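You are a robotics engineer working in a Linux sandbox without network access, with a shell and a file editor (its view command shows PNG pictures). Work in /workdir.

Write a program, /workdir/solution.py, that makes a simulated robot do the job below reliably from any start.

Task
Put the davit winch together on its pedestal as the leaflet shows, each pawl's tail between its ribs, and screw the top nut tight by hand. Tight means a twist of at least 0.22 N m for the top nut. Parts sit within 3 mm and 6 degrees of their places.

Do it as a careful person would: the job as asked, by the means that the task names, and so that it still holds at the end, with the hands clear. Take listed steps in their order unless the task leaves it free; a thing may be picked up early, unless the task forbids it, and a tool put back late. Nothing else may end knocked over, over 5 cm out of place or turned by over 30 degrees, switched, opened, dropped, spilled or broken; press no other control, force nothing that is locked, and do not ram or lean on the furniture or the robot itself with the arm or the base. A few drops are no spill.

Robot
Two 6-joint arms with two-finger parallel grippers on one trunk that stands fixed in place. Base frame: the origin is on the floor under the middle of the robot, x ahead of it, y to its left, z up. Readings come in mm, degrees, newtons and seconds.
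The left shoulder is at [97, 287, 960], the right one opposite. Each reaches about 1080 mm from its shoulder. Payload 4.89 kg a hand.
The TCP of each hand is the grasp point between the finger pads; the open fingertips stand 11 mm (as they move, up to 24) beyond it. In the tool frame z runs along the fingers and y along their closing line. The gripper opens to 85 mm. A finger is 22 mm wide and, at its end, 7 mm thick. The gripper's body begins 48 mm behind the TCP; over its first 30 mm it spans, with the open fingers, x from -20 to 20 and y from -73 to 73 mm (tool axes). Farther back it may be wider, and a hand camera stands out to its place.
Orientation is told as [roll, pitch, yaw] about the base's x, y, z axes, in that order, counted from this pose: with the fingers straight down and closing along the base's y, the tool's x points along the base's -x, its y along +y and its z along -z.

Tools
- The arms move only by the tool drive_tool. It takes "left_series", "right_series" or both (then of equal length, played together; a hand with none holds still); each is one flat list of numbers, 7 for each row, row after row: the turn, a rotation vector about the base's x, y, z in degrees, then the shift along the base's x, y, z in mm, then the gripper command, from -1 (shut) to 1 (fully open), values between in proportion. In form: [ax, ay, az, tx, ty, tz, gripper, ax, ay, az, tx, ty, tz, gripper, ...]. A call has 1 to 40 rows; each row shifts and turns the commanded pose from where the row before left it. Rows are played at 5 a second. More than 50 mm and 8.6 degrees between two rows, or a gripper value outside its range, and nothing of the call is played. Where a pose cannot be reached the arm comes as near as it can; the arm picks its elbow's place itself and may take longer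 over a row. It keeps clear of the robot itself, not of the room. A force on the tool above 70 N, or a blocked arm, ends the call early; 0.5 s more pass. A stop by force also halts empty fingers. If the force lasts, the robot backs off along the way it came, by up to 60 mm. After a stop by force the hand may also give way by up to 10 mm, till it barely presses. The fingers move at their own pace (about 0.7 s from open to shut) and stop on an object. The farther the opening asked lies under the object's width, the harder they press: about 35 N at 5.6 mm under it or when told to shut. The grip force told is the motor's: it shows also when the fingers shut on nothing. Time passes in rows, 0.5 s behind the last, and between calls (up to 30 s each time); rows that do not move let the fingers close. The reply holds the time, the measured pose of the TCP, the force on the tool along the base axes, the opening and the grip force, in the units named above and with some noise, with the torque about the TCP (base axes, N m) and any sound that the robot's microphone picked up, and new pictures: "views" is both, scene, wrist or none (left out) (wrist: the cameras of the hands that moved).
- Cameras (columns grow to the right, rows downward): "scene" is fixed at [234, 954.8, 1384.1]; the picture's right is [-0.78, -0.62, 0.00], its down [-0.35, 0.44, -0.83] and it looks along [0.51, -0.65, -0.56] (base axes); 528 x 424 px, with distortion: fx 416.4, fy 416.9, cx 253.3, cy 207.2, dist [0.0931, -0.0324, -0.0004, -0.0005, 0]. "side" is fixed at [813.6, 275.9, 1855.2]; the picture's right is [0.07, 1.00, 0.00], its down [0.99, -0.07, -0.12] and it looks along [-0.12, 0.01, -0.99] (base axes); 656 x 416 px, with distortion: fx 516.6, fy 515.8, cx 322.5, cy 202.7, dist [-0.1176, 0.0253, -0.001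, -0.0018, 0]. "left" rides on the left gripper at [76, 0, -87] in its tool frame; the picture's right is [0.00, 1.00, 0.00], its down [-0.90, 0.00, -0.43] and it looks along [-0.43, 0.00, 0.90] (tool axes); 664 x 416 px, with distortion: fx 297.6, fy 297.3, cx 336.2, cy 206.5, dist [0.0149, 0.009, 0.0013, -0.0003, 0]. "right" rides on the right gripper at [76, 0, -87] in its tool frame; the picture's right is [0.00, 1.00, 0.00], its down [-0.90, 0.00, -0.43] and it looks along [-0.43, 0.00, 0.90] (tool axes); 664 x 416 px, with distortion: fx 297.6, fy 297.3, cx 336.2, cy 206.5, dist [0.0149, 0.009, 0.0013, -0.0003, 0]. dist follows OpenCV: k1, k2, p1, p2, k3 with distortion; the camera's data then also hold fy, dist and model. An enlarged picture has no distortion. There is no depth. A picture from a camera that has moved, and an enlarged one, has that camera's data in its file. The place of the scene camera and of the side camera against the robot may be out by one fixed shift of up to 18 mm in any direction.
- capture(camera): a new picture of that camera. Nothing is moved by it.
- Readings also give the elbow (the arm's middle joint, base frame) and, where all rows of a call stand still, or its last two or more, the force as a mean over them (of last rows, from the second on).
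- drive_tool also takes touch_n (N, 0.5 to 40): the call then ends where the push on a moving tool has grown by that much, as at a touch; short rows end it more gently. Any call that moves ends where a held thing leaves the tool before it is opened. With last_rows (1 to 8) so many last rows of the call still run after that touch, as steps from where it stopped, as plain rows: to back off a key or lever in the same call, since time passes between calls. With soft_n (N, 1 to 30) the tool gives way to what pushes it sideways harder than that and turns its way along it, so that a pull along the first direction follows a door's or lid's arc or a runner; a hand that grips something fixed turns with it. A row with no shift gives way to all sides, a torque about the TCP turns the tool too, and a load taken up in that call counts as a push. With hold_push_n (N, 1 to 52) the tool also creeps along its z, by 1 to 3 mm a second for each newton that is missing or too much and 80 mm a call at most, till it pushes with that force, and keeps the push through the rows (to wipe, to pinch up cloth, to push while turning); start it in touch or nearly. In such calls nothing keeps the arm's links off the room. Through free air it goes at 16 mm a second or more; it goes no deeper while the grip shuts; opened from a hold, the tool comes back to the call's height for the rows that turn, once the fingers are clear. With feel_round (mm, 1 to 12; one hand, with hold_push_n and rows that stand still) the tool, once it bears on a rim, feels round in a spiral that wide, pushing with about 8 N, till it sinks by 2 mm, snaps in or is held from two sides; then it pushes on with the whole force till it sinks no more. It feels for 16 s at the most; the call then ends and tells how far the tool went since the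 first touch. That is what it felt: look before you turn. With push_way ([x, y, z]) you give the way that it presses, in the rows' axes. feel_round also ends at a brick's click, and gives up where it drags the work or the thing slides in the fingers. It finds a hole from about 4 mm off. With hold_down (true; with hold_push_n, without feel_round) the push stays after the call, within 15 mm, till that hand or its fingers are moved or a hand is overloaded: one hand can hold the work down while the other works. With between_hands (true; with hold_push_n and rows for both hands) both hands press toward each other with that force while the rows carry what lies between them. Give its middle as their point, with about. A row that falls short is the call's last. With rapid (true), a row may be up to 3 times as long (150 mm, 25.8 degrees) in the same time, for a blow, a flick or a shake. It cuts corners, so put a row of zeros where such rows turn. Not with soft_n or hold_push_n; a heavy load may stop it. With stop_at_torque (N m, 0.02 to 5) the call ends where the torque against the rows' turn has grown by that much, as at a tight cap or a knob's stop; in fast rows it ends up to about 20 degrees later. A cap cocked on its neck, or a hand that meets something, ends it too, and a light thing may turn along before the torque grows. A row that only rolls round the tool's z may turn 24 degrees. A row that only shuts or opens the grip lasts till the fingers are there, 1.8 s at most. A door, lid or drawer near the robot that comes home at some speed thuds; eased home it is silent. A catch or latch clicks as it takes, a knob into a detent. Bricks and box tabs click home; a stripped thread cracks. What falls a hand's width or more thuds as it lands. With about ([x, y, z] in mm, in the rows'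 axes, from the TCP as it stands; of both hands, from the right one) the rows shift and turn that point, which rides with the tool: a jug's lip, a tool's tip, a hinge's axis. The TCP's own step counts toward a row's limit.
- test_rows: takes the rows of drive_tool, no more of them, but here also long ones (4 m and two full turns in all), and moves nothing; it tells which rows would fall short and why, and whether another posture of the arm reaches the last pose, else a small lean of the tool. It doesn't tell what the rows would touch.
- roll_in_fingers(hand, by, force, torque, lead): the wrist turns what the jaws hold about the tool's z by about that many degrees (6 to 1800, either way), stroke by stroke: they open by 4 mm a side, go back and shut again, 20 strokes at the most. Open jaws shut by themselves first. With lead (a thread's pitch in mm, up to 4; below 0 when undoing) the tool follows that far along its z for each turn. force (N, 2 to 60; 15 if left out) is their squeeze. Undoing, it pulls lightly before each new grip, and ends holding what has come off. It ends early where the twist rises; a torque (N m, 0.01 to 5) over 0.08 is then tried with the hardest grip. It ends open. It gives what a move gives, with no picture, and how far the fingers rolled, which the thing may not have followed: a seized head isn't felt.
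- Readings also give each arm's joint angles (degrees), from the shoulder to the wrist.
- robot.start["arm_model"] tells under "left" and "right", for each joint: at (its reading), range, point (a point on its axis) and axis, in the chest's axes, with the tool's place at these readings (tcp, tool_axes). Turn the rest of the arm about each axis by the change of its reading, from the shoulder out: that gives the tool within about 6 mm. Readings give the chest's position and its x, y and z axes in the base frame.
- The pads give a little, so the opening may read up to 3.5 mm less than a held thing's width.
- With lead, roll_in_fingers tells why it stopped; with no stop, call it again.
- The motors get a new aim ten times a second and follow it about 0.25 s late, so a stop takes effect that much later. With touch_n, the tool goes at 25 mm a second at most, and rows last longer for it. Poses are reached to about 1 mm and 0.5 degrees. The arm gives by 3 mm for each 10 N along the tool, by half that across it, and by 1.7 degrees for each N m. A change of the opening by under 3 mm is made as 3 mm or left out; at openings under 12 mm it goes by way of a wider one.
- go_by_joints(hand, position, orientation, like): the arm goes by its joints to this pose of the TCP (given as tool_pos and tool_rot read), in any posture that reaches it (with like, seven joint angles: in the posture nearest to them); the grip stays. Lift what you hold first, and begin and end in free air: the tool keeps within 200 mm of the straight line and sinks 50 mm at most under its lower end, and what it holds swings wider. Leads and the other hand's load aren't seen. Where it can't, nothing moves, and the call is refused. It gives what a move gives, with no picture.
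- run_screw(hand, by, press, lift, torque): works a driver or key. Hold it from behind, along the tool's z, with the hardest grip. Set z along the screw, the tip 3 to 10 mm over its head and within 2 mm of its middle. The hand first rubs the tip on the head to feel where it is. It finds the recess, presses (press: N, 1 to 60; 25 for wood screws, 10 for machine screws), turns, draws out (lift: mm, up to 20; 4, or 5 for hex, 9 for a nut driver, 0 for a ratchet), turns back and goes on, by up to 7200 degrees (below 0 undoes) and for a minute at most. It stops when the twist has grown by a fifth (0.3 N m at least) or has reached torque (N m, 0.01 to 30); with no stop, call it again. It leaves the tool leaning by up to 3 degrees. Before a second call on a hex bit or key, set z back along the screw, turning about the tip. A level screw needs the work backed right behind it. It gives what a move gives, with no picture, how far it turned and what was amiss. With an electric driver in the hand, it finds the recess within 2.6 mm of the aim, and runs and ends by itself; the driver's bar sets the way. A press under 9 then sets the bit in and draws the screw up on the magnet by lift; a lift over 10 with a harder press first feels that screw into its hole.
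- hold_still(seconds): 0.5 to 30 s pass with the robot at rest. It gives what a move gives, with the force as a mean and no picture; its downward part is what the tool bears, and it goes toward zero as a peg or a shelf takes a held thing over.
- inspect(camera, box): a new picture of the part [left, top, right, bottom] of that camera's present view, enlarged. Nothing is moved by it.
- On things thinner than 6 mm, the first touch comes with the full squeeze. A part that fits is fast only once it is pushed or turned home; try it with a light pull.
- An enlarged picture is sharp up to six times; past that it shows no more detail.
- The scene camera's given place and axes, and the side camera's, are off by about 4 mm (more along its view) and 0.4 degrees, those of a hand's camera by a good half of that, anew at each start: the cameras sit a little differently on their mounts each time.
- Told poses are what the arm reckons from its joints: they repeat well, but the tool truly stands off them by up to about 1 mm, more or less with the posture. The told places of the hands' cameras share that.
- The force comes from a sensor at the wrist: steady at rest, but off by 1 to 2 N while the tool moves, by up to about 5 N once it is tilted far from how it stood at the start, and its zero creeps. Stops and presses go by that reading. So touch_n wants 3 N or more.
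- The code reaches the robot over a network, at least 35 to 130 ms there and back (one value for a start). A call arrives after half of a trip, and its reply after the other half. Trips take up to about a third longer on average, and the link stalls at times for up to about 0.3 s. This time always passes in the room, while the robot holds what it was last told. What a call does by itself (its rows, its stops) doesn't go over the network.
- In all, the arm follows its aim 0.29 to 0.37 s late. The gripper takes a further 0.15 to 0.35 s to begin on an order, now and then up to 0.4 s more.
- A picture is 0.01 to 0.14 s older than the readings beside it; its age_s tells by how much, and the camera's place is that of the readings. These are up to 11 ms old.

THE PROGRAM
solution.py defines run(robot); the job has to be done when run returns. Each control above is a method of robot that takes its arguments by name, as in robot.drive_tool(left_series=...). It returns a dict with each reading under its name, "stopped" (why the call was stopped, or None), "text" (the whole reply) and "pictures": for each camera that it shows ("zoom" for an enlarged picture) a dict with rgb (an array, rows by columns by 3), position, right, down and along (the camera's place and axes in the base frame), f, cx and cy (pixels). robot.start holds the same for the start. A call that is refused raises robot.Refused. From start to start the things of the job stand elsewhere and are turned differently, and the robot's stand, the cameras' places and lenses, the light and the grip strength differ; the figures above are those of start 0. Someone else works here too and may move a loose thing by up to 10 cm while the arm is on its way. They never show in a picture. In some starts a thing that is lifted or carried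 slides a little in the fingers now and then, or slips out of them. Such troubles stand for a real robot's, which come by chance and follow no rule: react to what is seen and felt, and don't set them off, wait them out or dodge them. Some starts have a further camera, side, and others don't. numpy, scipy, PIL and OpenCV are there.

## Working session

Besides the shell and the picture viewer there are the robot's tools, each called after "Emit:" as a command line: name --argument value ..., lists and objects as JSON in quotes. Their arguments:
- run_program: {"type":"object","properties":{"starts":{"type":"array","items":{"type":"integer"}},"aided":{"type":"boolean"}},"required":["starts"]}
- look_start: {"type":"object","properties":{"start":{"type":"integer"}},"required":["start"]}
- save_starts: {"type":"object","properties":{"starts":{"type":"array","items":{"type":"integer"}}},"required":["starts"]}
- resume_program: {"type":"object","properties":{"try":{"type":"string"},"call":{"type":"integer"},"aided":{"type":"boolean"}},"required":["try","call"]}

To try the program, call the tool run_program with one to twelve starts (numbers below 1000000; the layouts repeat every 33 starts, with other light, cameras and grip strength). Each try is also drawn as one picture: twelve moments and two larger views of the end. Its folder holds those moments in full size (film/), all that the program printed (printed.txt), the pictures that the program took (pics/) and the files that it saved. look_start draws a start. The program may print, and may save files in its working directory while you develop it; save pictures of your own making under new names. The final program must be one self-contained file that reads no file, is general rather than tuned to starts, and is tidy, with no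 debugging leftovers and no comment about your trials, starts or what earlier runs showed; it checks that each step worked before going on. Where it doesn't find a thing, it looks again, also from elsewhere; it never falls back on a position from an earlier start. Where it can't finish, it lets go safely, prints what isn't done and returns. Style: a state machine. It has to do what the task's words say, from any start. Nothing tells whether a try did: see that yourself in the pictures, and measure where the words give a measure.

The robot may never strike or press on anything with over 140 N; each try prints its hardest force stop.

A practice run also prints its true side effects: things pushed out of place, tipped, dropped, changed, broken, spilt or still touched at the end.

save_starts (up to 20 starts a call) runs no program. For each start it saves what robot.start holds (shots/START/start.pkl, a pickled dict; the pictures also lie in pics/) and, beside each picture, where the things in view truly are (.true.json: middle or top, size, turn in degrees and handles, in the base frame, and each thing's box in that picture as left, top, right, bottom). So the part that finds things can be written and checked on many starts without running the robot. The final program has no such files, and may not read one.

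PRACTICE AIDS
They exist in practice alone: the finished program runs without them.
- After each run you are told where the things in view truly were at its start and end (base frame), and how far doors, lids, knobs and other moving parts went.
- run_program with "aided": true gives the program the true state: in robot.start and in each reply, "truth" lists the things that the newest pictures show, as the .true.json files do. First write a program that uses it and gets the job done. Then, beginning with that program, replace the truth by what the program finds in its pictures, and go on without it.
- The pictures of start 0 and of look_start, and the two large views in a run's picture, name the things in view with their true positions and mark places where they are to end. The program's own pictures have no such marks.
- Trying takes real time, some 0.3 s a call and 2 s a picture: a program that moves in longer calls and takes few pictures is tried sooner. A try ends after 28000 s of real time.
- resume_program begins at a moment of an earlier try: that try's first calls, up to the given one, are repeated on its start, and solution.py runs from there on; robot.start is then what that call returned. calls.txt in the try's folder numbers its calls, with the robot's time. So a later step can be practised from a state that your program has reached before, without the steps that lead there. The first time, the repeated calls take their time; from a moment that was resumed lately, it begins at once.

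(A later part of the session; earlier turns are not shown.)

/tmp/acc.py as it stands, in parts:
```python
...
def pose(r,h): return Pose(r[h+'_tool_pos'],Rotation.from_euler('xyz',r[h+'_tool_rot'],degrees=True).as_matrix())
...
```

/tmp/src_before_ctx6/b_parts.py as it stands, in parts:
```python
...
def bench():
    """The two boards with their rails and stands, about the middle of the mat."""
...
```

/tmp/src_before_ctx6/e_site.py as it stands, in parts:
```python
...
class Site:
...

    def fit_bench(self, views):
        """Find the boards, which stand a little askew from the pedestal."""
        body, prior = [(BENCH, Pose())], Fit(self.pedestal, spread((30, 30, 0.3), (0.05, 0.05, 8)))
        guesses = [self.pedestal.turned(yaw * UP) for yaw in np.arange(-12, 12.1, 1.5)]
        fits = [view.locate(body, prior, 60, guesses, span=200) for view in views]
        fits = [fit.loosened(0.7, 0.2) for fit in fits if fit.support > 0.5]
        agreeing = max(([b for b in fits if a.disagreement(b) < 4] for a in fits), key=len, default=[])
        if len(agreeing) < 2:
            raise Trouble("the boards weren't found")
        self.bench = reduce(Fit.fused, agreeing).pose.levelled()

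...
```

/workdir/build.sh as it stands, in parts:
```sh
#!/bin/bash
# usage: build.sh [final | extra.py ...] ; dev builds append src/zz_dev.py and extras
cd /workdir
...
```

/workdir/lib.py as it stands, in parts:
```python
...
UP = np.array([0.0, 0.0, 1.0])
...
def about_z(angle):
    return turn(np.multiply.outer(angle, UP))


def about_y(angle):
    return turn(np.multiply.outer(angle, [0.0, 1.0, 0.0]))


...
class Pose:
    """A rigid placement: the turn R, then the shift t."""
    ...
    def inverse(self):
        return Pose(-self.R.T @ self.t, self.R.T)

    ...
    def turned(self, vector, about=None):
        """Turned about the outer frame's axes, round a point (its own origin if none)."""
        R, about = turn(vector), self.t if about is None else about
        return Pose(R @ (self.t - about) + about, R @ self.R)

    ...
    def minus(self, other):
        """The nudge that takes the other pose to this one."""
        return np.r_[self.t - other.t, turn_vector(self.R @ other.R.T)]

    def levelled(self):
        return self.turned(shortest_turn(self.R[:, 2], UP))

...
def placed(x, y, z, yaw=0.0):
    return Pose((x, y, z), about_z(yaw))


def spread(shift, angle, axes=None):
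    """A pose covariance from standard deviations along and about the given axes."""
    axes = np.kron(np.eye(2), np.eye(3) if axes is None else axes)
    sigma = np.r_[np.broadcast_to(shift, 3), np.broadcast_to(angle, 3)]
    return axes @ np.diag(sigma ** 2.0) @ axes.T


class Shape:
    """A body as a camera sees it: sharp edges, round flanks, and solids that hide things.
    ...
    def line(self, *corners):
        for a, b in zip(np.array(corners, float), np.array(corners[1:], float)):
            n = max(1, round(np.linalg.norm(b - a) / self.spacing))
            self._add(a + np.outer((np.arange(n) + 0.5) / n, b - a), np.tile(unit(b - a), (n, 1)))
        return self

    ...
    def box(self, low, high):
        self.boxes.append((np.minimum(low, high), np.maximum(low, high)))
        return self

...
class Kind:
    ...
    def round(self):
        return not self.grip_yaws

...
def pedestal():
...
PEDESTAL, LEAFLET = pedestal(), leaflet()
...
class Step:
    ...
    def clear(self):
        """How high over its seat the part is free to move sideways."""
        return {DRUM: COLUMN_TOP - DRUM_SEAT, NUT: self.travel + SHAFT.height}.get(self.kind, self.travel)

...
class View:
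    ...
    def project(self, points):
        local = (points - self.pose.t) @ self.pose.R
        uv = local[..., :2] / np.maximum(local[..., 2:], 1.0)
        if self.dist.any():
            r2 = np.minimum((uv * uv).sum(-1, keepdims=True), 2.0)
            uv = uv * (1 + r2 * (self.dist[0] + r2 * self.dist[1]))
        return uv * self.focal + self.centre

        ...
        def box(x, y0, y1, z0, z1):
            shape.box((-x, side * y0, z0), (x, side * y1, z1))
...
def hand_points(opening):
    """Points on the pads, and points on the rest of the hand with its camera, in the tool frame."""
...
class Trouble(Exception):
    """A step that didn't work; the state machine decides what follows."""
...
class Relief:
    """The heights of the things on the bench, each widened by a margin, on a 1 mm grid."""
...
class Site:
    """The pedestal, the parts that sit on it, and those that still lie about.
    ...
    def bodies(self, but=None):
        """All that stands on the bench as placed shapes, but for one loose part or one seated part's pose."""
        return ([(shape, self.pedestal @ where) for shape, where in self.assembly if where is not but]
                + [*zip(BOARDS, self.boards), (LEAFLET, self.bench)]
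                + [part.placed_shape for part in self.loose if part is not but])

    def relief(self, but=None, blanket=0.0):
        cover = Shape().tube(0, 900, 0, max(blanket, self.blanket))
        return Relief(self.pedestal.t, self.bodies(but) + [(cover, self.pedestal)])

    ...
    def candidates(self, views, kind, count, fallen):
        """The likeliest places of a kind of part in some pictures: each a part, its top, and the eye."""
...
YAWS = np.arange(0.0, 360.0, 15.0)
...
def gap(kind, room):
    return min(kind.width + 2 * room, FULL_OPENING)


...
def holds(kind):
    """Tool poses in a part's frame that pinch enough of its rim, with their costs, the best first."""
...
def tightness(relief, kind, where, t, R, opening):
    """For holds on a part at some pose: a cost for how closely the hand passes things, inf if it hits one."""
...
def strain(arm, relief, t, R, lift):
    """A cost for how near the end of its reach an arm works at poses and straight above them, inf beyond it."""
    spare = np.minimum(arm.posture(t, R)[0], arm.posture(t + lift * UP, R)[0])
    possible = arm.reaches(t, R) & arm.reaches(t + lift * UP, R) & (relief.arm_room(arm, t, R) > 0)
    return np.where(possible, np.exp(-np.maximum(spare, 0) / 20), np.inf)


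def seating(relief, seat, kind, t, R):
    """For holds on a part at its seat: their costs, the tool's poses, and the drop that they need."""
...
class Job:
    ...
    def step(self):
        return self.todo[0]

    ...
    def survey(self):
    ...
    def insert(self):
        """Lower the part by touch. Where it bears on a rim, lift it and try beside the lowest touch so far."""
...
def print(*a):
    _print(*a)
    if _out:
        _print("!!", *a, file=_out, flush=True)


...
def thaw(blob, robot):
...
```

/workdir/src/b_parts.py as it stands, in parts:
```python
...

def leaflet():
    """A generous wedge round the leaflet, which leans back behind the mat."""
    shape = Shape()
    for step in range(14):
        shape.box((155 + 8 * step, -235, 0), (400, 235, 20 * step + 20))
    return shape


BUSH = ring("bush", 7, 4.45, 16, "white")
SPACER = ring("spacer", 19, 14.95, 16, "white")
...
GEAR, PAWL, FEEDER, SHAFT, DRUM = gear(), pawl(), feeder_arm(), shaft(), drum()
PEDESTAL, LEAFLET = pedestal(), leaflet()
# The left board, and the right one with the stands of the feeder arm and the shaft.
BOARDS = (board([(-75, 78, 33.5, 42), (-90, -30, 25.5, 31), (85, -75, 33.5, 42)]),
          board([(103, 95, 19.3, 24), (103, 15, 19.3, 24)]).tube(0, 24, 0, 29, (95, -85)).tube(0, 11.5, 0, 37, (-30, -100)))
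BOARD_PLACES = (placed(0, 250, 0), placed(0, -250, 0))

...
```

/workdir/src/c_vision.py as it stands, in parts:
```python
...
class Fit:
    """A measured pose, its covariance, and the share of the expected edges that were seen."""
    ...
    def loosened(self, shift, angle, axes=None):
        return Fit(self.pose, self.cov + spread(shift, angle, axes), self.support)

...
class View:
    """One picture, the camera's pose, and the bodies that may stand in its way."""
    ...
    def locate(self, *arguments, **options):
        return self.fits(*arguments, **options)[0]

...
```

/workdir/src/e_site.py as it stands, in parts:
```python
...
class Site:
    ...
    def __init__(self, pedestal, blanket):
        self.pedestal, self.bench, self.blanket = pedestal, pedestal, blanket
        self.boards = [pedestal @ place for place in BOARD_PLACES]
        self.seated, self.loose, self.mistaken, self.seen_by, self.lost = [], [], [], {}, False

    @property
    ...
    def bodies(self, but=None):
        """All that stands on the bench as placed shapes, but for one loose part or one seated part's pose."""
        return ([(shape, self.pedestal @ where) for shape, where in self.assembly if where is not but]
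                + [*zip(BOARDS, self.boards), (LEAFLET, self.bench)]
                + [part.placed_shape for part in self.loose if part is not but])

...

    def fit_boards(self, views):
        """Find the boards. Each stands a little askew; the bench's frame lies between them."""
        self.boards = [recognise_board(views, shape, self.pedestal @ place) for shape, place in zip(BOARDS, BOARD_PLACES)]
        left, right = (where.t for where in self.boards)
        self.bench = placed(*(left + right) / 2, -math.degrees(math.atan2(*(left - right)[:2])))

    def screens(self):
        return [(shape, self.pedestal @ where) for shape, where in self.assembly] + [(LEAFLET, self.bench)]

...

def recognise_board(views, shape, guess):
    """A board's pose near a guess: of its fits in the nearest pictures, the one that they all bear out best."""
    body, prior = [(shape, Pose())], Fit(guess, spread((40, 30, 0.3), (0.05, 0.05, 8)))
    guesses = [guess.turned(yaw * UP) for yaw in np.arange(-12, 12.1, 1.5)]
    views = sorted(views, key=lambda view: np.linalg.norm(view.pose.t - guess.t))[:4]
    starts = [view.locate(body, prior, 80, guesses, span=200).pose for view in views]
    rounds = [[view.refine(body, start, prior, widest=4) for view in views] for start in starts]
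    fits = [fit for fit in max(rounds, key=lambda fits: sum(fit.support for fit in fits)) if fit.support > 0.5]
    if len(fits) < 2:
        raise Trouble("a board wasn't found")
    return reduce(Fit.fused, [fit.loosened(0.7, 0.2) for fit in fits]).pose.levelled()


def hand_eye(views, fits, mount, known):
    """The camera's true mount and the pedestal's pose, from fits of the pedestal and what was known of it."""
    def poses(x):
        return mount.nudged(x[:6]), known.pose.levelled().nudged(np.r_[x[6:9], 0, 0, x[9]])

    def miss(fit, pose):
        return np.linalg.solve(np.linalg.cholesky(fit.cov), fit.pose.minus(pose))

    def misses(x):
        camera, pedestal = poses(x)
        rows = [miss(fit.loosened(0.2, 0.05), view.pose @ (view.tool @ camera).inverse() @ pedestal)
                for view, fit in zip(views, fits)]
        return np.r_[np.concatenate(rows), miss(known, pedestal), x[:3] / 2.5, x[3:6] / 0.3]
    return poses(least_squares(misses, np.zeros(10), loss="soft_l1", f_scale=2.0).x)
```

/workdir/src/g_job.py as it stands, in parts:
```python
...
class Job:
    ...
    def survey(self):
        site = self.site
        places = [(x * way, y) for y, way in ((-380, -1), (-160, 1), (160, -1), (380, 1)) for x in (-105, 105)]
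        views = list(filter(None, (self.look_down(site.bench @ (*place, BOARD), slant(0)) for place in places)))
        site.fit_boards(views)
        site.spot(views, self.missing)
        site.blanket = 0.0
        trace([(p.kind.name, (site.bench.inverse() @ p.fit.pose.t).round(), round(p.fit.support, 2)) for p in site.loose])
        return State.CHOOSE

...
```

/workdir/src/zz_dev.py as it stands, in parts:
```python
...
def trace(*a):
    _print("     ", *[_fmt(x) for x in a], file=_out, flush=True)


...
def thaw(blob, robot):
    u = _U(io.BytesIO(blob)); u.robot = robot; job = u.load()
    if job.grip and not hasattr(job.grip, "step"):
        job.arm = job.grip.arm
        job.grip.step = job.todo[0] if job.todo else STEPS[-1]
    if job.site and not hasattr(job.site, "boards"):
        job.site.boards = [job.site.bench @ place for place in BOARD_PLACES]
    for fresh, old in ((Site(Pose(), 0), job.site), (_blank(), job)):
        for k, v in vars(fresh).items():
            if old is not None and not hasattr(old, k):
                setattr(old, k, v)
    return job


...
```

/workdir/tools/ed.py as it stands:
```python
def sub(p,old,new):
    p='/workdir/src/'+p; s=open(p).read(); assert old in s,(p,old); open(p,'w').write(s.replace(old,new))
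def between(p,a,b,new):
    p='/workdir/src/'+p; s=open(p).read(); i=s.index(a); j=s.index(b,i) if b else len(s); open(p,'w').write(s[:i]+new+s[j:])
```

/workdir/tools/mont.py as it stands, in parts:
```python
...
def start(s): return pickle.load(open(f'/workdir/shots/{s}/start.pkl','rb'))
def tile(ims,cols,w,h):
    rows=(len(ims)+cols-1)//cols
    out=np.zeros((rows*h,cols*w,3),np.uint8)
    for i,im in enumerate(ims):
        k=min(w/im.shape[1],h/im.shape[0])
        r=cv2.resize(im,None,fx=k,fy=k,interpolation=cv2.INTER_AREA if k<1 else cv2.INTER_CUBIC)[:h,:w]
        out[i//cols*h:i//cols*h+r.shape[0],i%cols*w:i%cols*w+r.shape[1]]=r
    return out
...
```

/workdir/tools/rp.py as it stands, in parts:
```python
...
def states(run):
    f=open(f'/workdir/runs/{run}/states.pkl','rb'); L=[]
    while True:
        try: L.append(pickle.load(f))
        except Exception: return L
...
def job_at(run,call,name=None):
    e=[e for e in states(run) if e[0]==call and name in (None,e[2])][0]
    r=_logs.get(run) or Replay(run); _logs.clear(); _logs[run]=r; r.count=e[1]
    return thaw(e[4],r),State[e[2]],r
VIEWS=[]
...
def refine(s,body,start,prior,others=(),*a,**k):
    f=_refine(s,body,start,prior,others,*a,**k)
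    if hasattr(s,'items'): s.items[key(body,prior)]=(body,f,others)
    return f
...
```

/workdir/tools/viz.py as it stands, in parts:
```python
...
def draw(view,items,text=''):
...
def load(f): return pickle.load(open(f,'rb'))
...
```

```bash
cd /workdir; cat > tools/t14.py <<'EOF'
import sys,time; sys.path.insert(0,'/workdir/tools')
from rp import *
job,st,r=job_at('037_start115',310,'APPROACH'); site,part,kind=job.site,job.part,job.part.kind
B=site.bench.inverse()@part.fit.pose; print(B.t,B.R[:,2],'low',(B@kind.hull)[:,2].min())
print('boards',[(site.bench.inverse()@b).t for b in site.boards])
def count(relief):
    n=0; yaws=YAWS; L=[]
    for cost,hold in holds(kind):
        t,R=about_z(yaws)@hold.t,about_z(yaws)@hold.R
        at,*ly=tightness(relief,kind,part.fit.pose,t,R,gap(kind,4.5))
        ok=np.isfinite(at)
        if ok.any():
            s=[np.isfinite(at+strain(a,relief,*ly,60)).sum() for a in job.arms]
            seat=np.isfinite(seating(relief,site.pedestal@job.step.seat,kind,t,R)[0]).sum()
            L.append((round(math.degrees(math.asin(hold.R[2,0]))),round(float((hold@hand_points(84)[0])[:,2].min()),1),yaws[ok].tolist(),s,seat))
    return L
print(len(holds(kind)),count(site.relief(but=part)))
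import lib
b=[x for x in site.bodies(but=part) if x[0] is not LEAFLET]
for l in count(Relief(site.pedestal.t,b)): print('no leaflet',l)
EOF
python3 tools/t14.py; python3 - <<'EOF'
import json,glob
for s in (16,0,4,10):
    for f in glob.glob(f'/workdir/shots/{s}/pics/000_scene.true.json'):
        print(s,[t['name'] for t in json.load(open(f))['things']][:40] if s==16 else '')
EOF
```

```text
[122.41 183.46  15.11] [0.33 0.   0.94] low 1.34674169520963
boards [array([ -0.  , 250.1 ,   0.03]), array([  -0.  , -250.1 ,   -0.03])]
56 [(40, -3.0, [165.0, 180.0], [np.int64(0), np.int64(0)], np.int64(24))]
no leaflet (20, -3.0, [165.0], [np.int64(0), np.int64(0)], np.int64(24))
no leaflet (10, -1.0, [165.0], [np.int64(0), np.int64(0)], np.int64(24))
no leaflet (10, -1.0, [165.0], [np.int64(0), np.int64(0)], np.int64(24))
no leaflet (20, -3.0, [165.0], [np.int64(0), np.int64(0)], np.int64(24))
no leaflet (0, 1.2, [0.0, 135.0, 150.0, 180.0, 225.0], [np.int64(0), np.int64(0)], np.int64(24))
no leaflet (0, 1.2, [135.0, 150.0, 210.0, 225.0, 345.0], [np.int64(0), np.int64(0)], np.int64(24))
no leaflet (10, 0.3, [0.0, 135.0, 165.0, 180.0, 195.0, 210.0], [np.int64(3), np.int64(0)], np.int64(24))
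no leaflet (10, 0.3, [0.0, 165.0, 180.0, 225.0, 240.0, 255.0], [np.int64(0), np.int64(0)], np.int64(24))
no leaflet (20, -1.0, [0.0, 165.0, 180.0, 195.0], [np.int64(1), np.int64(0)], np.int64(24))
no leaflet (30, -3.0, [165.0], [np.int64(0), np.int64(0)], np.int64(24))
no leaflet (0, 2.2, [0.0, 15.0, 90.0, 120.0, 135.0, 150.0, 165.0, 180.0, 195.0, 210.0, 225.0, 240.0, 270.0, 345.0], [np.int64(0), np.int64(0)], np.int64(24))
no leaflet (0, 2.2, [0.0, 15.0, 90.0, 120.0, 135.0, 150.0, 165.0, 180.0, 195.0, 210.0, 225.0, 240.0, 270.0, 345.0], [np.int64(0), np.int64(0)], np.int64(24))
no leaflet (10, 1.2, [0.0, 15.0, 105.0, 120.0, 135.0, 150.0, 165.0, 180.0, 195.0, 210.0, 225.0, 240.0, 255.0, 345.0], [np.int64(5), np.int64(0)], np.int64(24))
no leaflet (20, -1.0, [165.0, 180.0], [np.int64(0), np.int64(0)], np.int64(24))
no leaflet (10, 1.2, [0.0, 15.0, 105.0, 120.0, 135.0, 150.0, 165.0, 180.0, 225.0, 240.0, 255.0], [np.int64(3), np.int64(0)], np.int64(24))
no leaflet (-10, 0.3, [0.0, 15.0, 135.0, 180.0, 345.0], [np.int64(3), np.int64(0)], np.int64(24))
no leaflet (20, 0.3, [0.0, 135.0, 165.0, 180.0, 195.0, 210.0], [np.int64(3), np.int64(0)], np.int64(24))
no leaflet (10, 2.2, [0.0, 15.0, 90.0, 105.0, 120.0, 135.0, 150.0, 165.0, 180.0, 195.0, 210.0, 225.0, 240.0, 255.0, 270.0, 345.0], [np.int64(5), np.int64(0)], np.int64(24))
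no leaflet (0, 3.5, [0.0, 15.0, 90.0, 105.0, 120.0, 135.0, 150.0, 165.0, 180.0, 195.0, 210.0, 225.0, 240.0, 255.0, 270.0, 345.0], [np.int64(0), np.int64(0)], np.int64(24))
no leaflet (-10, 0.3, [0.0, 30.0, 195.0, 345.0], [np.int64(3), np.int64(0)], np.int64(24))
no leaflet (0, 3.5, [0.0, 15.0, 30.0, 90.0, 105.0, 120.0, 135.0, 150.0, 165.0, 180.0, 195.0, 210.0, 225.0, 240.0, 255.0, 270.0, 345.0], [np.int64(0), np.int64(0)], np.int64(24))
no leaflet (30, -3.0, [165.0, 180.0], [np.int64(0), np.int64(0)], np.int64(24))
no leaflet (10, 2.2, [0.0, 15.0, 90.0, 105.0, 120.0, 135.0, 150.0, 165.0, 180.0, 195.0, 210.0, 225.0, 240.0, 255.0, 270.0, 345.0], [np.int64(5), np.int64(0)], np.int64(24))
no leaflet (20, 0.3, [0.0, 150.0, 165.0, 180.0, 225.0, 240.0, 255.0], [np.int64(3), np.int64(0)], np.int64(24))
no leaflet (20, 1.2, [0.0, 15.0, 105.0, 120.0, 135.0, 150.0, 165.0, 180.0, 195.0, 210.0, 225.0, 240.0, 255.0, 345.0], [np.int64(8), np.int64(0)], np.int64(24))
no leaflet (-10, 1.2, [0.0, 15.0, 30.0, 135.0, 150.0, 165.0, 180.0, 195.0, 210.0, 225.0, 240.0, 330.0, 345.0], [np.int64(5), np.int64(0)], np.int64(24))
no leaflet (30, -1.0, [0.0, 165.0, 180.0, 195.0], [np.int64(1), np.int64(0)], np.int64(24))
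no leaflet (-10, 1.2, [0.0, 30.0, 135.0, 150.0, 180.0, 195.0, 210.0, 225.0, 330.0, 345.0], [np.int64(4), np.int64(0)], np.int64(24))
no leaflet (10, 3.5, [0.0, 15.0, 30.0, 90.0, 105.0, 120.0, 135.0, 150.0, 165.0, 180.0, 195.0, 210.0, 225.0, 240.0, 255.0, 270.0, 345.0], [np.int64(5), np.int64(0)], np.int64(24))
no leaflet (-10, 2.2, [0.0, 15.0, 30.0, 90.0, 105.0, 120.0, 135.0, 150.0, 165.0, 180.0, 195.0, 210.0, 225.0, 240.0, 255.0, 270.0, 330.0, 345.0], [np.int64(5), np.int64(0)], np.int64(24))
no leaflet (40, -3.0, [165.0, 180.0], [np.int64(0), np.int64(0)], np.int64(24))
no leaflet (-10, 2.2, [0.0, 15.0, 30.0, 45.0, 60.0, 90.0, 120.0, 135.0, 150.0, 165.0, 180.0, 195.0, 210.0, 225.0, 240.0, 270.0, 300.0, 315.0, 330.0, 345.0], [np.int64(7), np.int64(0)], np.int64(24))
no leaflet (-10, 3.5, [0.0, 15.0, 30.0, 45.0, 60.0, 75.0, 90.0, 105.0, 120.0, 135.0, 150.0, 165.0, 180.0, 195.0, 210.0, 225.0, 240.0, 255.0, 270.0, 285.0, 300.0, 315.0, 330.0, 345.0], [np.int64(7), np.int64(0)], np.int64(24))
no leaflet (-20, 0.3, [0.0, 15.0, 30.0, 135.0, 180.0, 345.0], [np.int64(4), np.int64(0)], np.int64(24))
no leaflet (-20, 0.3, [0.0, 30.0, 45.0, 195.0, 330.0, 345.0], [np.int64(5), np.int64(0)], np.int64(24))
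no leaflet (-20, 1.2, [0.0, 15.0, 30.0, 45.0, 135.0, 150.0, 165.0, 180.0, 195.0, 210.0, 225.0, 240.0, 315.0, 330.0, 345.0], [np.int64(7), np.int64(0)], np.int64(24))
16 ['winch pedestal', 'gear bush', 'winch gear', 'winch pawl', 'roller bearing', 'thrust washer', 'gear bush', 'winch gear', 'winch pawl', 'roller bearing', 'thrust washer', 'bearing spacer', 'winch drum', 'lower jaw', 'stripper ring', 'upper jaw']
0 
4 
10 
```

```bash
cd /workdir; cat > tools/t15.py <<'EOF'
import sys,time; sys.path.insert(0,'/workdir/tools')
from rp import *
Site.spot=lambda *a,**k: None
ims=[]
for run in ('037_start115','033_start10','033_start28'):
    e=[e for e in states(run) if e[2]=='SURVEY'][0]
    job,st,r=job_at(run,e[0],'SURVEY'); VIEWS.clear(); job.survey(); B=job.site.bench
    G=Shape(5)
    for x in (155,175,195): G.line((x,-235,0),(x,235,0))
    for y in (-235,0,235): G.line((155,y,0),(195,y,0))
    for v in VIEWS:
        p=B.inverse()@v.pose.t
        if p[0]>0 and abs(p[1])<260: ims.append(draw(v,[([(G,Pose())],B)],run+str(p.round())))
    v=View(r.start['pictures']['scene']); ims.append(draw(v,[([(G,Pose())],B)],run))
cv2.imwrite('v/rp.png',tile(ims,3,664,416))
EOF
python3 tools/t15.py
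```

```text
      ()
      ()
      ()
```

View /workdir/v/rp.png

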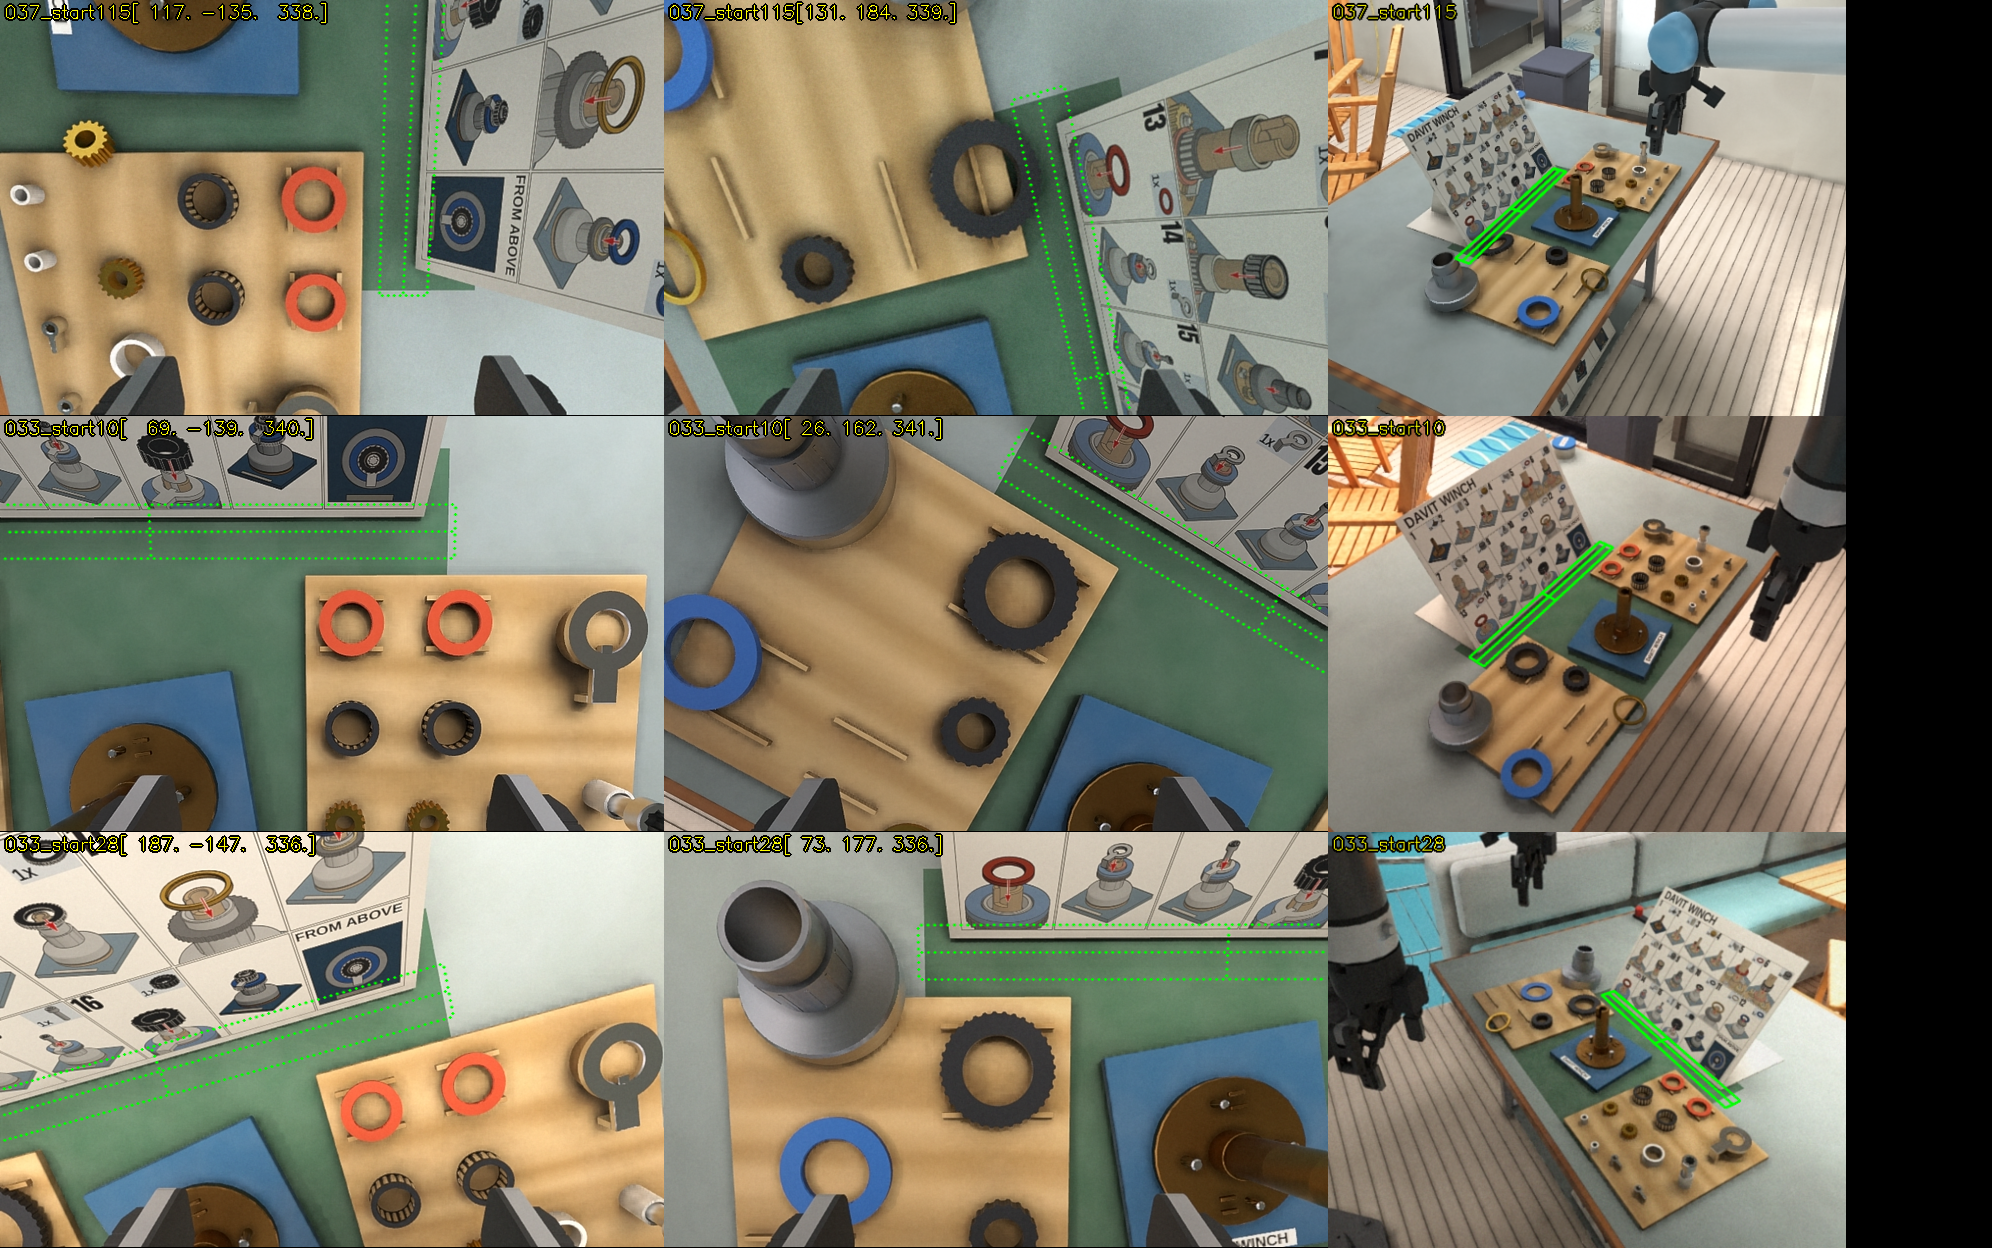

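```bash
cd /workdir; cat > tools/t15.py <<'EOF'
import sys,time; sys.path.insert(0,'/workdir/tools')
from rp import *
Site.spot=lambda *a,**k: None
ims=[]
G=Shape(4).line((0,-210,0),(0,210,0)).line((0,-210,0),(0,-210,200)).line((0,210,0),(0,210,200))
for run in sorted(os.path.basename(r) for r in glob.glob('/workdir/runs/03[357]_*')):
    e=[e for e in states(run) if e[2]=='SURVEY'][0]
    job,st,r=job_at(run,e[0],'SURVEY'); VIEWS.clear(); job.survey(); B=job.site.bench; out=[]
    for v in VIEWS:
        p=B.inverse()@v.pose.t
        if p[0]>0 and abs(p[1])<260:
            prior=Fit(B@Pose((185,0,3),about_y(22)),spread((10,10,0.5),(0.1,8,3)))
            f=v.locate([(G,Pose())],prior,15,[prior.pose@Pose((0,0,0),about_y(a)) for a in range(-10,11,2)],span=200,apart=1)
            P=B.inverse()@f.pose; out.append('%.2f %s lean %.1f yaw %.1f'%(f.support,P.t.round(1),P.tilt,P.yaw))
    print(run,out)
    if len(ims)<6:
        v=View(r.start['pictures']['scene']); H=Shape(4).line((0,-210,0),(0,210,0),(0,210,297),(0,-210,297),(0,-210,0))
        ims.append(draw(v,[([(H,Pose())],B@Pose((185,0,3),about_y(P.tilt)))],run))
cv2.imwrite('v/rp.png',tile(ims,3,528,424))
EOF
sed -i 's/^from rp import \*/from rp import *\nimport os/' tools/t15.py; python3 tools/t15.py | grep -v "^ *()"
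```

```text
033_start10 ['0.98 [184.6  -0.    3. ] lean 29.5 yaw 0.0', '1.00 [184.8   0.8   3. ] lean 24.9 yaw 0.1']
033_start17 ['0.98 [186.8  13.6   3. ] lean 26.9 yaw -0.9', '1.00 [186.2  14.    3. ] lean 30.0 yaw -1.0']
033_start2 ['1.00 [184.2  -0.7   3. ] lean 30.3 yaw -0.0', '1.00 [184.8   0.8   3. ] lean 28.4 yaw 0.0']
033_start20 ['0.99 [184.1   0.8   3. ] lean 24.3 yaw -1.1', '1.00 [183.7  -3.    3. ] lean 17.7 yaw 2.0']
033_start21 ['0.99 [184.7  -0.7   3. ] lean 30.2 yaw -0.1', '1.00 [184.8   0.3   3. ] lean 28.1 yaw 0.0']
033_start28 ['1.00 [183.4   2.1   3. ] lean 17.5 yaw -0.6', '0.99 [184.7   0.3   3. ] lean 23.2 yaw 0.8']
033_start32 ['1.00 [184.4  -0.7   3. ] lean 30.0 yaw 0.0', '1.00 [184.3   0.1   3. ] lean 29.9 yaw -0.0']
033_start4 ['0.99 [183.1   0.7   3. ] lean 30.7 yaw 0.1', '1.00 [183.9   2.1   3. ] lean 29.2 yaw -0.0']
033_start6 ['0.96 [184.   -0.6   3. ] lean 28.2 yaw 0.1', '1.00 [184.2   1.7   3. ] lean 30.2 yaw 0.1']
033_start7 ['0.98 [184.   -0.5   3. ] lean 30.2 yaw -0.0', '1.00 [183.8   0.9   3. ] lean 30.1 yaw 0.0']
033_start8 ['0.99 [184.   -0.8   3. ] lean 30.1 yaw 0.0', '1.00 [183.9   0.9   3. ] lean 30.4 yaw 0.1']
033_start9 ['0.44 [190.  -15.3   3. ] lean 20.6 yaw 4.5', '0.95 [189.6  -6.7   3. ] lean 28.5 yaw 4.6']
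035_start70 ['0.99 [183.1   0.2   3. ] lean 30.9 yaw 0.0', '1.00 [184.6   1.3   3. ] lean 29.6 yaw -0.1']
035_start74 ['0.98 [184.4  -0.2   3. ] lean 30.0 yaw -0.2', '1.00 [183.6   0.2   3. ] lean 30.1 yaw -0.1']
035_start77 ['0.73 [186.7  22.3   3. ] lean 22.9 yaw 0.6', '0.98 [187.6  18.1   3. ] lean 28.1 yaw 0.6']
035_start78 ['0.99 [183.5  -0.1   3. ] lean 30.1 yaw -0.0', '1.00 [183.7   0.8   3. ] lean 30.3 yaw -0.0']
037_start103 ['0.99 [184.2   0.1   3. ] lean 30.1 yaw -0.1', '1.00 [183.7   1.7   3. ] lean 29.5 yaw -0.0']
037_start112 ['1.00 [184.8  -0.6   3. ] lean 28.6 yaw -0.2', '1.00 [183.3   0.2   3. ] lean 30.3 yaw -0.3']
037_start113 ['0.39 [189.8 -18.9   3. ] lean 22.7 yaw 4.1', '0.95 [187.1   8.3   3. ] lean 28.3 yaw 4.3']
037_start114 ['0.35 [195.5   1.2   3. ] lean 20.0 yaw 6.3', '0.38 [186.6  14.2   3. ] lean 18.0 yaw 2.4']
037_start115 ['0.98 [183.3  -1.    3. ] lean 30.3 yaw 0.0', '0.99 [183.5   0.7   3. ] lean 30.6 yaw 0.1']
037_start117 ['0.54 [191.3 -16.4   3. ] lean 21.0 yaw 3.4', '0.63 [189.3   7.4   3. ] lean 21.8 yaw 3.4']
```

```bash
cd /workdir; python3 - <<'EOF'
import sys; sys.path.insert(0,'tools')
from ed import *
between('b_parts.py','def leaflet():','BUSH = ring','''def leaflet():
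    """The leaflet leans back by 30 degrees from the middle of its foot: its rim, and a stepped wedge round it."""
    wedge, heights = Shape(), 260 * np.linspace(0, 1, 15) ** 1.4
    for low, high in zip(heights, heights[1:]):
        wedge.box((0.577 * low - 4, -214, 0), (230, 214, high))
    return Shape(4.0).line((100, -210, 176), (0, -210, 3), (0, 210, 3), (100, 210, 176)), wedge


''')
sub('b_parts.py','PEDESTAL, LEAFLET = pedestal(), leaflet()','PEDESTAL = pedestal()\nLEAFLET_RIM, LEAFLET = leaflet()')
sub('b_parts.py','BOARD_PLACES = (placed(0, 250, 0), placed(0, -250, 0))','BOARD_PLACES, LEAFLET_PLACE = (placed(0, 250, 0), placed(0, -250, 0)), placed(184, 0, 0)')
sub('e_site.py','''        self.boards = [pedestal @ place for place in BOARD_PLACES]
''','''        self.boards = [pedestal @ place for place in BOARD_PLACES]
        self.leaflet = pedestal @ placed(-30, 0, 0) @ LEAFLET_PLACE
''')
sub('e_site.py','[*zip(BOARDS, self.boards), (LEAFLET, self.bench)]','[*zip(BOARDS, self.boards), (LEAFLET, self.leaflet)]')
sub('e_site.py','self.assembly] + [(LEAFLET, self.bench)]','self.assembly] + [(LEAFLET, self.leaflet)]')
between('e_site.py','    def fit_boards(self, views):','    def screens(self):','''    def fit_bench(self, views):
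        """Find the boards and the leaflet, each a little askew. The bench's frame lies between the boards."""
        self.boards = [recognise_flat(views, shape, self.pedestal @ place) for shape, place in zip(BOARDS, BOARD_PLACES)]
        left, right = (where.t for where in self.boards)
        self.bench = placed(*(left + right) / 2, -math.degrees(math.atan2(*(left - right)[:2])))
        self.leaflet = recognise_flat(views, LEAFLET_RIM, self.bench @ LEAFLET_PLACE)

''')
sub('g_job.py','site.fit_boards(views)','site.fit_bench(views)')
between('e_site.py','def recognise_board(','def hand_eye(','''def recognise_flat(views, shape, guess):
    """The pose of a wide thing on the table: of its fits in the nearest pictures, the one that all bear out best."""
    body, prior = [(shape, Pose())], Fit(guess, spread((40, 30, 0.3), (0.05, 0.05, 8)))
    guesses = [guess.turned(yaw * UP) for yaw in np.arange(-12, 12.1, 1.5)]
    views = sorted(views, key=lambda view: np.linalg.norm(view.pose.t - guess.t))[:4]
    starts = [view.locate(body, prior, 80, guesses, span=200).pose for view in views]
    rounds = [[view.refine(body, start, prior, widest=4) for view in views] for start in starts]
    trace([[fit.support for fit in fits] for fits in rounds], [start.minus(guess)[[0, 1, 5]] for start in starts])
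    fits = [fit for fit in max(rounds, key=lambda fits: sum(fit.support for fit in fits)) if fit.support > 0.5]
    if len(fits) < 2:
        raise Trouble("the boards or the leaflet weren't found")
    return reduce(Fit.fused, [fit.loosened(0.7, 0.2) for fit in fits]).pose.levelled()


''')
sub('zz_dev.py','''    for fresh, old in''','''    if job.site and not hasattr(job.site, "leaflet"):
        job.site.leaflet = job.site.bench @ LEAFLET_PLACE
    for fresh, old in''')
EOF
./build.sh
cat > tools/t15.py <<'EOF'
import sys,time,os; sys.path.insert(0,'/workdir/tools')
from rp import *
Site.spot=lambda *a,**k: None
ims=[]
for run in sorted(os.path.basename(r) for r in glob.glob('/workdir/runs/03[357]_*')):
    e=[e for e in states(run) if e[2]=='SURVEY'][0]
    job,st,r=job_at(run,e[0],'SURVEY'); VIEWS.clear()
    try: job.survey()
    except Trouble as t: print('FAIL',t)
    B=job.site.bench; P=B.inverse()@job.site.leaflet; print('##',run,P.t.round(1),round(P.yaw,1))
    if np.linalg.norm(P.minus(LEAFLET_PLACE))>4:
        for v in VIEWS:
            p=B.inverse()@v.pose.t
            if p[0]>0 and abs(p[1])<260: ims.append(draw(v,[([(LEAFLET_RIM,Pose())],job.site.leaflet)],run))
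cv2.imwrite('v/rp.png',tile(ims,4,498,312))
EOF
python3 tools/t15.py | grep -v "^ *()" | grep -B1 "^##\|FAIL" | grep -v "^--" | cut -c1-220
```

```text
      ((0.98 1.00 0.00 0.00) (0.98 1.00 0.00 0.00) (0.10 0.30 0.31 0.00) (0.99 1.00 0.00 0.00)) ([ 0.64 -0.09  0.05] [0.76 0.96 0.05] [-78.21 -44.08 -13.97] [0. 0. 0.])
## 033_start10 [184.7   0.4   0. ] 0.0
      ((1.00 0.98 0.00 0.00) (1.00 0.98 0.00 0.00) (0.20 0.21 0.69 0.45) (0.59 0.39 0.00 0.00)) ([ 2.18 13.96 -0.95] [ 2.87 13.47 -0.89] [-39.78 -15.16  -0.1 ] [0. 0. 0.])
## 033_start17 [186.5  13.7   0. ] -0.9
      ((1.00 1.00 1.00 0.00) (1.00 1.00 1.00 0.00) (1.00 1.00 1.00 0.00) (1.00 1.00 1.00 0.00)) ([ 0.17 -0.68 -0.04] [0.83 0.91 0.01] [ 2.52 -1.47 -0.1 ] [0. 0. 0.])
## 033_start2 [184.9  -0.3   0.1] 0.0
      ((1.00 0.98 0.00 0.00) (1.00 0.98 0.00 0.00) (0.41 0.19 1.00 0.00) (1.00 0.98 0.00 0.00)) ([ 0.06  0.55 -0.09] [-0.4  -0.52 -0.07] [-35.62  20.12  -0.15] [0. 0. 0.])
## 033_start20 [183.9  -0.1   0. ] -0.1
      ((0.99 1.00 0.00 0.00) (0.99 1.00 0.00 0.00) (0.21 0.41 0.53 0.00) (0.99 1.00 0.00 0.00)) ([ 0.67 -0.65 -0.12] [0.86 0.36 0.03] [-39.2    0.05  -0.15] [0. 0. 0.])
## 033_start21 [184.7  -0.1   0. ] -0.0
      ((1.00 0.99 0.00 0.93) (1.00 0.99 0.00 0.93) (0.25 0.38 0.44 0.56) (1.00 0.99 0.00 0.93)) ([ 0.06 -0.88  0.11] [0.04 0.98 0.15] [ 4.28  1.95 -5.81] [-0.63 -1.26  0.28])
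## 033_start28 [182.7  -0.3  -0. ] 0.2
      ((1.00 1.00 0.00 0.82) (1.00 1.00 0.00 0.82) (0.29 0.05 0.62 0.30) (1.00 1.00 0.00 0.94)) ([ 0.43 -0.68  0.  ] [ 0.28  0.14 -0.04] [-39.85   0.02  -0.09] [ 0.39  2.39 -0.12])
## 033_start32 [184.3   0.6   0.1] -0.0
      ((1.00 0.99 0.00 0.82) (1.00 0.99 0.00 0.77) (1.00 0.99 0.00 0.77) (0.71 0.48 0.00 0.91)) ([-0.11  2.23 -0.04] [-0.89  0.82  0.05] [0. 0. 0.] [-2.69 -7.82 -0.77])
## 033_start4 [183.7   1.4   0. ] 0.0
      ((1.00 0.97 0.00 0.51) (1.00 0.97 0.00 0.84) (1.00 0.97 0.00 0.84) (0.97 0.58 0.00 0.92)) ([0.19 1.66 0.1 ] [-0.05 -0.58  0.13] [0. 0. 0.] [-4.28 -6.65 -0.4 ])
## 033_start6 [183.9   0.4   0. ] 0.0
      ((1.00 0.98 0.00 0.00) (1.00 0.98 0.00 0.00) (1.00 0.98 0.00 0.00) (1.00 0.98 0.00 0.00)) ([-0.17  0.87  0.02] [-0.04 -0.51 -0.01] [0. 0. 0.] [0. 0. 0.])
## 033_start7 [183.9   0.2   0. ] 0.0
      ((0.99 1.00 0.00 1.00) (0.99 1.00 0.00 1.00) (0.99 1.00 0.00 1.00) (0.99 1.00 0.00 1.00)) ([-0.02 -0.78  0.05] [-0.07  0.87  0.1 ] [0. 0. 0.] [1.46 0.   0.1 ])
## 033_start8 [184.4   0.    0. ] 0.1
      ((0.97 0.81 0.00 0.00) (0.42 0.94 0.00 0.00) (0.09 0.13 0.18 0.00) (0.16 0.29 0.03 0.44)) ([-1.57 78.68  4.58] [ 5.4  -3.85  4.44] [-43.94  10.92   9.68] [-92.72  31.25  -0.18])
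## 033_start9 [182.8  77.8  -0. ] 4.5
      ((1.00 0.98 0.00 0.00) (1.00 0.98 0.00 0.00) (1.00 0.98 0.00 0.00) (1.00 0.98 0.00 0.00)) ([ 0.56  1.4  -0.06] [-0.86  0.4   0.04] [0. 0. 0.] [0. 0. 0.])
## 035_start70 [183.9   0.9   0. ] -0.0
      ((1.00 0.98 0.00 1.00) (1.00 0.98 0.00 1.00) (1.00 0.98 0.00 1.00) (1.00 0.98 0.00 1.00)) ([-0.41  0.21 -0.05] [ 0.34 -0.16 -0.14] [0. 0. 0.] [ 1.85 -0.   -0.09])
## 035_start74 [184.5   0.    0. ] -0.0
      ((1.00 0.96 0.00 0.91) (1.00 0.96 0.00 0.91) (0.86 0.59 0.00 0.64) (0.98 0.73 0.00 0.95)) ([ 3.53 26.86  0.55] [ 2.72 26.45  0.59] [0. 0. 0.] [ 2.58 16.22  0.5 ])
## 035_start77 [186.9  26.4   0. ] 0.6
      ((1.00 0.99 0.00 0.00) (1.00 0.99 0.00 0.00) (0.16 0.14 0.44 0.53) (0.32 0.18 0.44 0.73)) ([-0.28  0.71 -0.03] [-0.5  -0.03 -0.02] [-40.     0.1   -0.22] [-39.93 -17.48  -0.03])
## 035_start78 [183.6   0.3   0. ] -0.0
      ((1.00 0.99 0.00 0.00) (1.00 0.99 0.00 0.00) (1.00 0.99 0.00 0.00) (1.00 0.99 0.00 0.00)) ([-0.29  1.83 -0.01] [ 0.21  0.07 -0.13] [0. 0. 0.] [0. 0. 0.])
## 037_start103 [183.9   0.9   0. ] -0.1
      ((0.99 1.00 0.00 0.00) (0.99 1.00 0.00 0.00) (0.99 1.00 0.00 0.00) (0.99 1.00 0.00 0.00)) ([-0.66  0.1  -0.26] [ 0.79 -0.74 -0.22] [0. 0. 0.] [0. 0. 0.])
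## 037_start112 [184.1  -0.3   0. ] -0.2
      ((0.95 0.36 0.00 0.00) (0.97 0.58 0.00 0.00) (0.30 0.14 0.00 0.00) (0.30 0.14 0.00 0.00)) ([3.08 8.48 4.2 ] [-1.22 76.21  4.14] [0. 0. 0.] [0. 0. 0.])
## 037_start113 [182.5  75.5  -0. ] 4.2
      ((1.00 1.00 0.00 0.79) (1.00 1.00 0.00 0.79) (0.98 0.95 0.92 0.75) (0.32 0.05 0.00 0.00)) ([ 4.72 36.06  8.14] [ 4.93 34.55  8.12] [ 1.96 35.21  8.23] [0. 0. 0.])
## 037_start114 [186.   34.9  -0. ] 8.1
      ((0.98 0.98 0.00 0.00) (0.98 0.98 0.00 0.00) (0.18 0.11 0.60 0.19) (0.33 0.09 0.10 0.25)) ([-0.75 -0.94  0.04] [-0.53  0.65  0.03] [-39.47 -17.09  -0.01] [-59.05  16.74   0.18])
## 037_start115 [183.4  -0.1   0. ] 0.0
      ((1.00 0.98 0.00 0.00) (0.67 0.96 0.00 0.00) (0.17 0.03 0.78 0.00) (0.16 0.16 0.78 0.73)) ([ 3.7  34.59  3.44] [ 3.82 42.7   3.4 ] [-35.16  -0.99   1.75] [-39.37 -17.28  -0.04])
## 037_start117 [188.1  33.7   0. ] 3.4
```

```bash
cd /workdir; python3 - <<'EOF'
import sys; sys.path.insert(0,'tools')
from ed import *
sub('b_parts.py','wedge.box((0.577 * low - 4, -214, 0), (230, 214, high))','wedge.box((0.577 * low - 4, -250, 0), (230, 250, high))')
sub('e_site.py','''    trace([[fit.support for fit in fits] for fits in rounds], [start.minus(guess)[[0, 1, 5]] for start in starts])
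''','')
sub('e_site.py','def recognise_flat(views, shape, guess):','def recognise_flat(views, shape, guess, count):')
sub('e_site.py','guess.t))[:4]\n    starts','guess.t))[:count]\n    starts')
sub('e_site.py','''    if len(fits) < 2:
        raise Trouble("the boards or''','''    if len(fits) < count / 2:
        raise Trouble("the boards or''')
sub('e_site.py','self.pedestal @ place) for shape, place in zip','self.pedestal @ place, 4) for shape, place in zip')
sub('e_site.py','self.bench @ LEAFLET_PLACE)','self.bench @ LEAFLET_PLACE, 2)')
EOF
./build.sh
cat > tools/ev3.py <<'EOF'
# search scores: true (part unknown) and best false (all known) per kind on survey pictures, and on the recorded searches
import sys,time,os; sys.path.insert(0,'/workdir/tools')
from rp import *
import lib
lib.trace=lambda *a: None
def survey_case(run):
    S=states(run); e=[e for e in S if e[2]=='SURVEY'][0]
    job,st,r=job_at(run,e[0],'SURVEY'); VIEWS.clear(); sp=Site.spot; Site.spot=lambda *a,**k: None
    job.survey(); Site.spot=sp
    old=thaw([e for e in S if e[2]=='CHOOSE'][0][4],None); job.site.loose=old.site.loose
    return job.site,list(VIEWS)
res={}
for run in sys.argv[1:]:
    site,views=survey_case(run); near=sorted(views,key=lambda v:np.linalg.norm(v.pose.t-site.pedestal.t))[:3]
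    allp=list(site.loose)
    for kind in {p.kind for p in allp}:
        p=[p for p in allp if p.kind is kind][0]; c=p.fit.pose@kind.centre
        site.loose=[q for q in allp if q is not p]
        v=min(views,key=lambda v:np.linalg.norm(v.project(c)-v.size*(0.5,0.4)))
        C=[x[0] for x in site.candidates([v],kind,4,True)]
        true=max([(x.fit.support,x.fit.pose.tilt) for x in C if math.dist((x.fit.pose@kind.centre)[:2],c[:2])<14],default=(0,0))
        site.loose=allp
        F=[x[0] for v in near[:2] for x in site.candidates([v],kind,5,True)]
        f=max(F,key=lambda x:x.fit.support,default=None)
        res.setdefault(kind.name,[]).append('%.2f%s/%.2f%s'%(true[0],'L'*int(true[1]>60),f.fit.support if f else 0,'L'*int(bool(f) and f.fit.pose.tilt>60)))
for k,v in sorted(res.items()): print(k.ljust(14),'  '.join(x.ljust(11) for x in v))
EOF
export OMP_NUM_THREADS=1 OPENBLAS_NUM_THREADS=1; time (python3 tools/ev3.py 037_start112 037_start115 > /tmp/a.txt & python3 tools/ev3.py 033_start10 035_start78 > /tmp/b.txt; wait); paste /tmp/a.txt <(cut -c15- /tmp/b.txt)
```

```text
bearing        0.65/0.15L   0.68/0.00  	 0.66/0.35L   0.64/0.27L 
bush           0.93/0.69L   0.93/0.75L 	 0.94/0.54L   0.93/0.61L 
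drum           0.79/0.32L   0.80/0.58  	 0.80/0.39L   0.83/0.53L 
feeder arm     0.67L/0.19   0.81/0.00  	 0.82/0.21    0.00/0.12  
gear           0.54L/0.68L  0.51/0.50L 	 0.56L/0.86L  0.56L/0.64L
lower jaw      0.82/0.15    0.73/0.00  	 0.78/0.26    0.88/0.09  
pawl           0.70/0.37L   0.71/0.00  	 0.57/0.51L   0.63/0.37L 
shaft          0.86/0.42L   0.87/0.00  	 0.83/0.37L   0.88/0.38  
spacer         0.91/0.84L   0.94/0.62L 	 0.92/0.66L   0.92/0.73L 
stripper ring  0.79/0.13    0.79/0.05  	 0.84/0.15    0.79/0.13  
top nut        0.00/0.16L   0.68/0.28  	 0.00/0.26    0.70/0.19L 
upper jaw      0.94/0.18    0.96/0.17  	 0.94/0.13    0.96/0.15  
washer         0.91/0.08    0.91/0.00  	 0.91/0.08    0.92/0.07  
real	0m30.087s
user	0m54.407s
sys	0m1.280s
```

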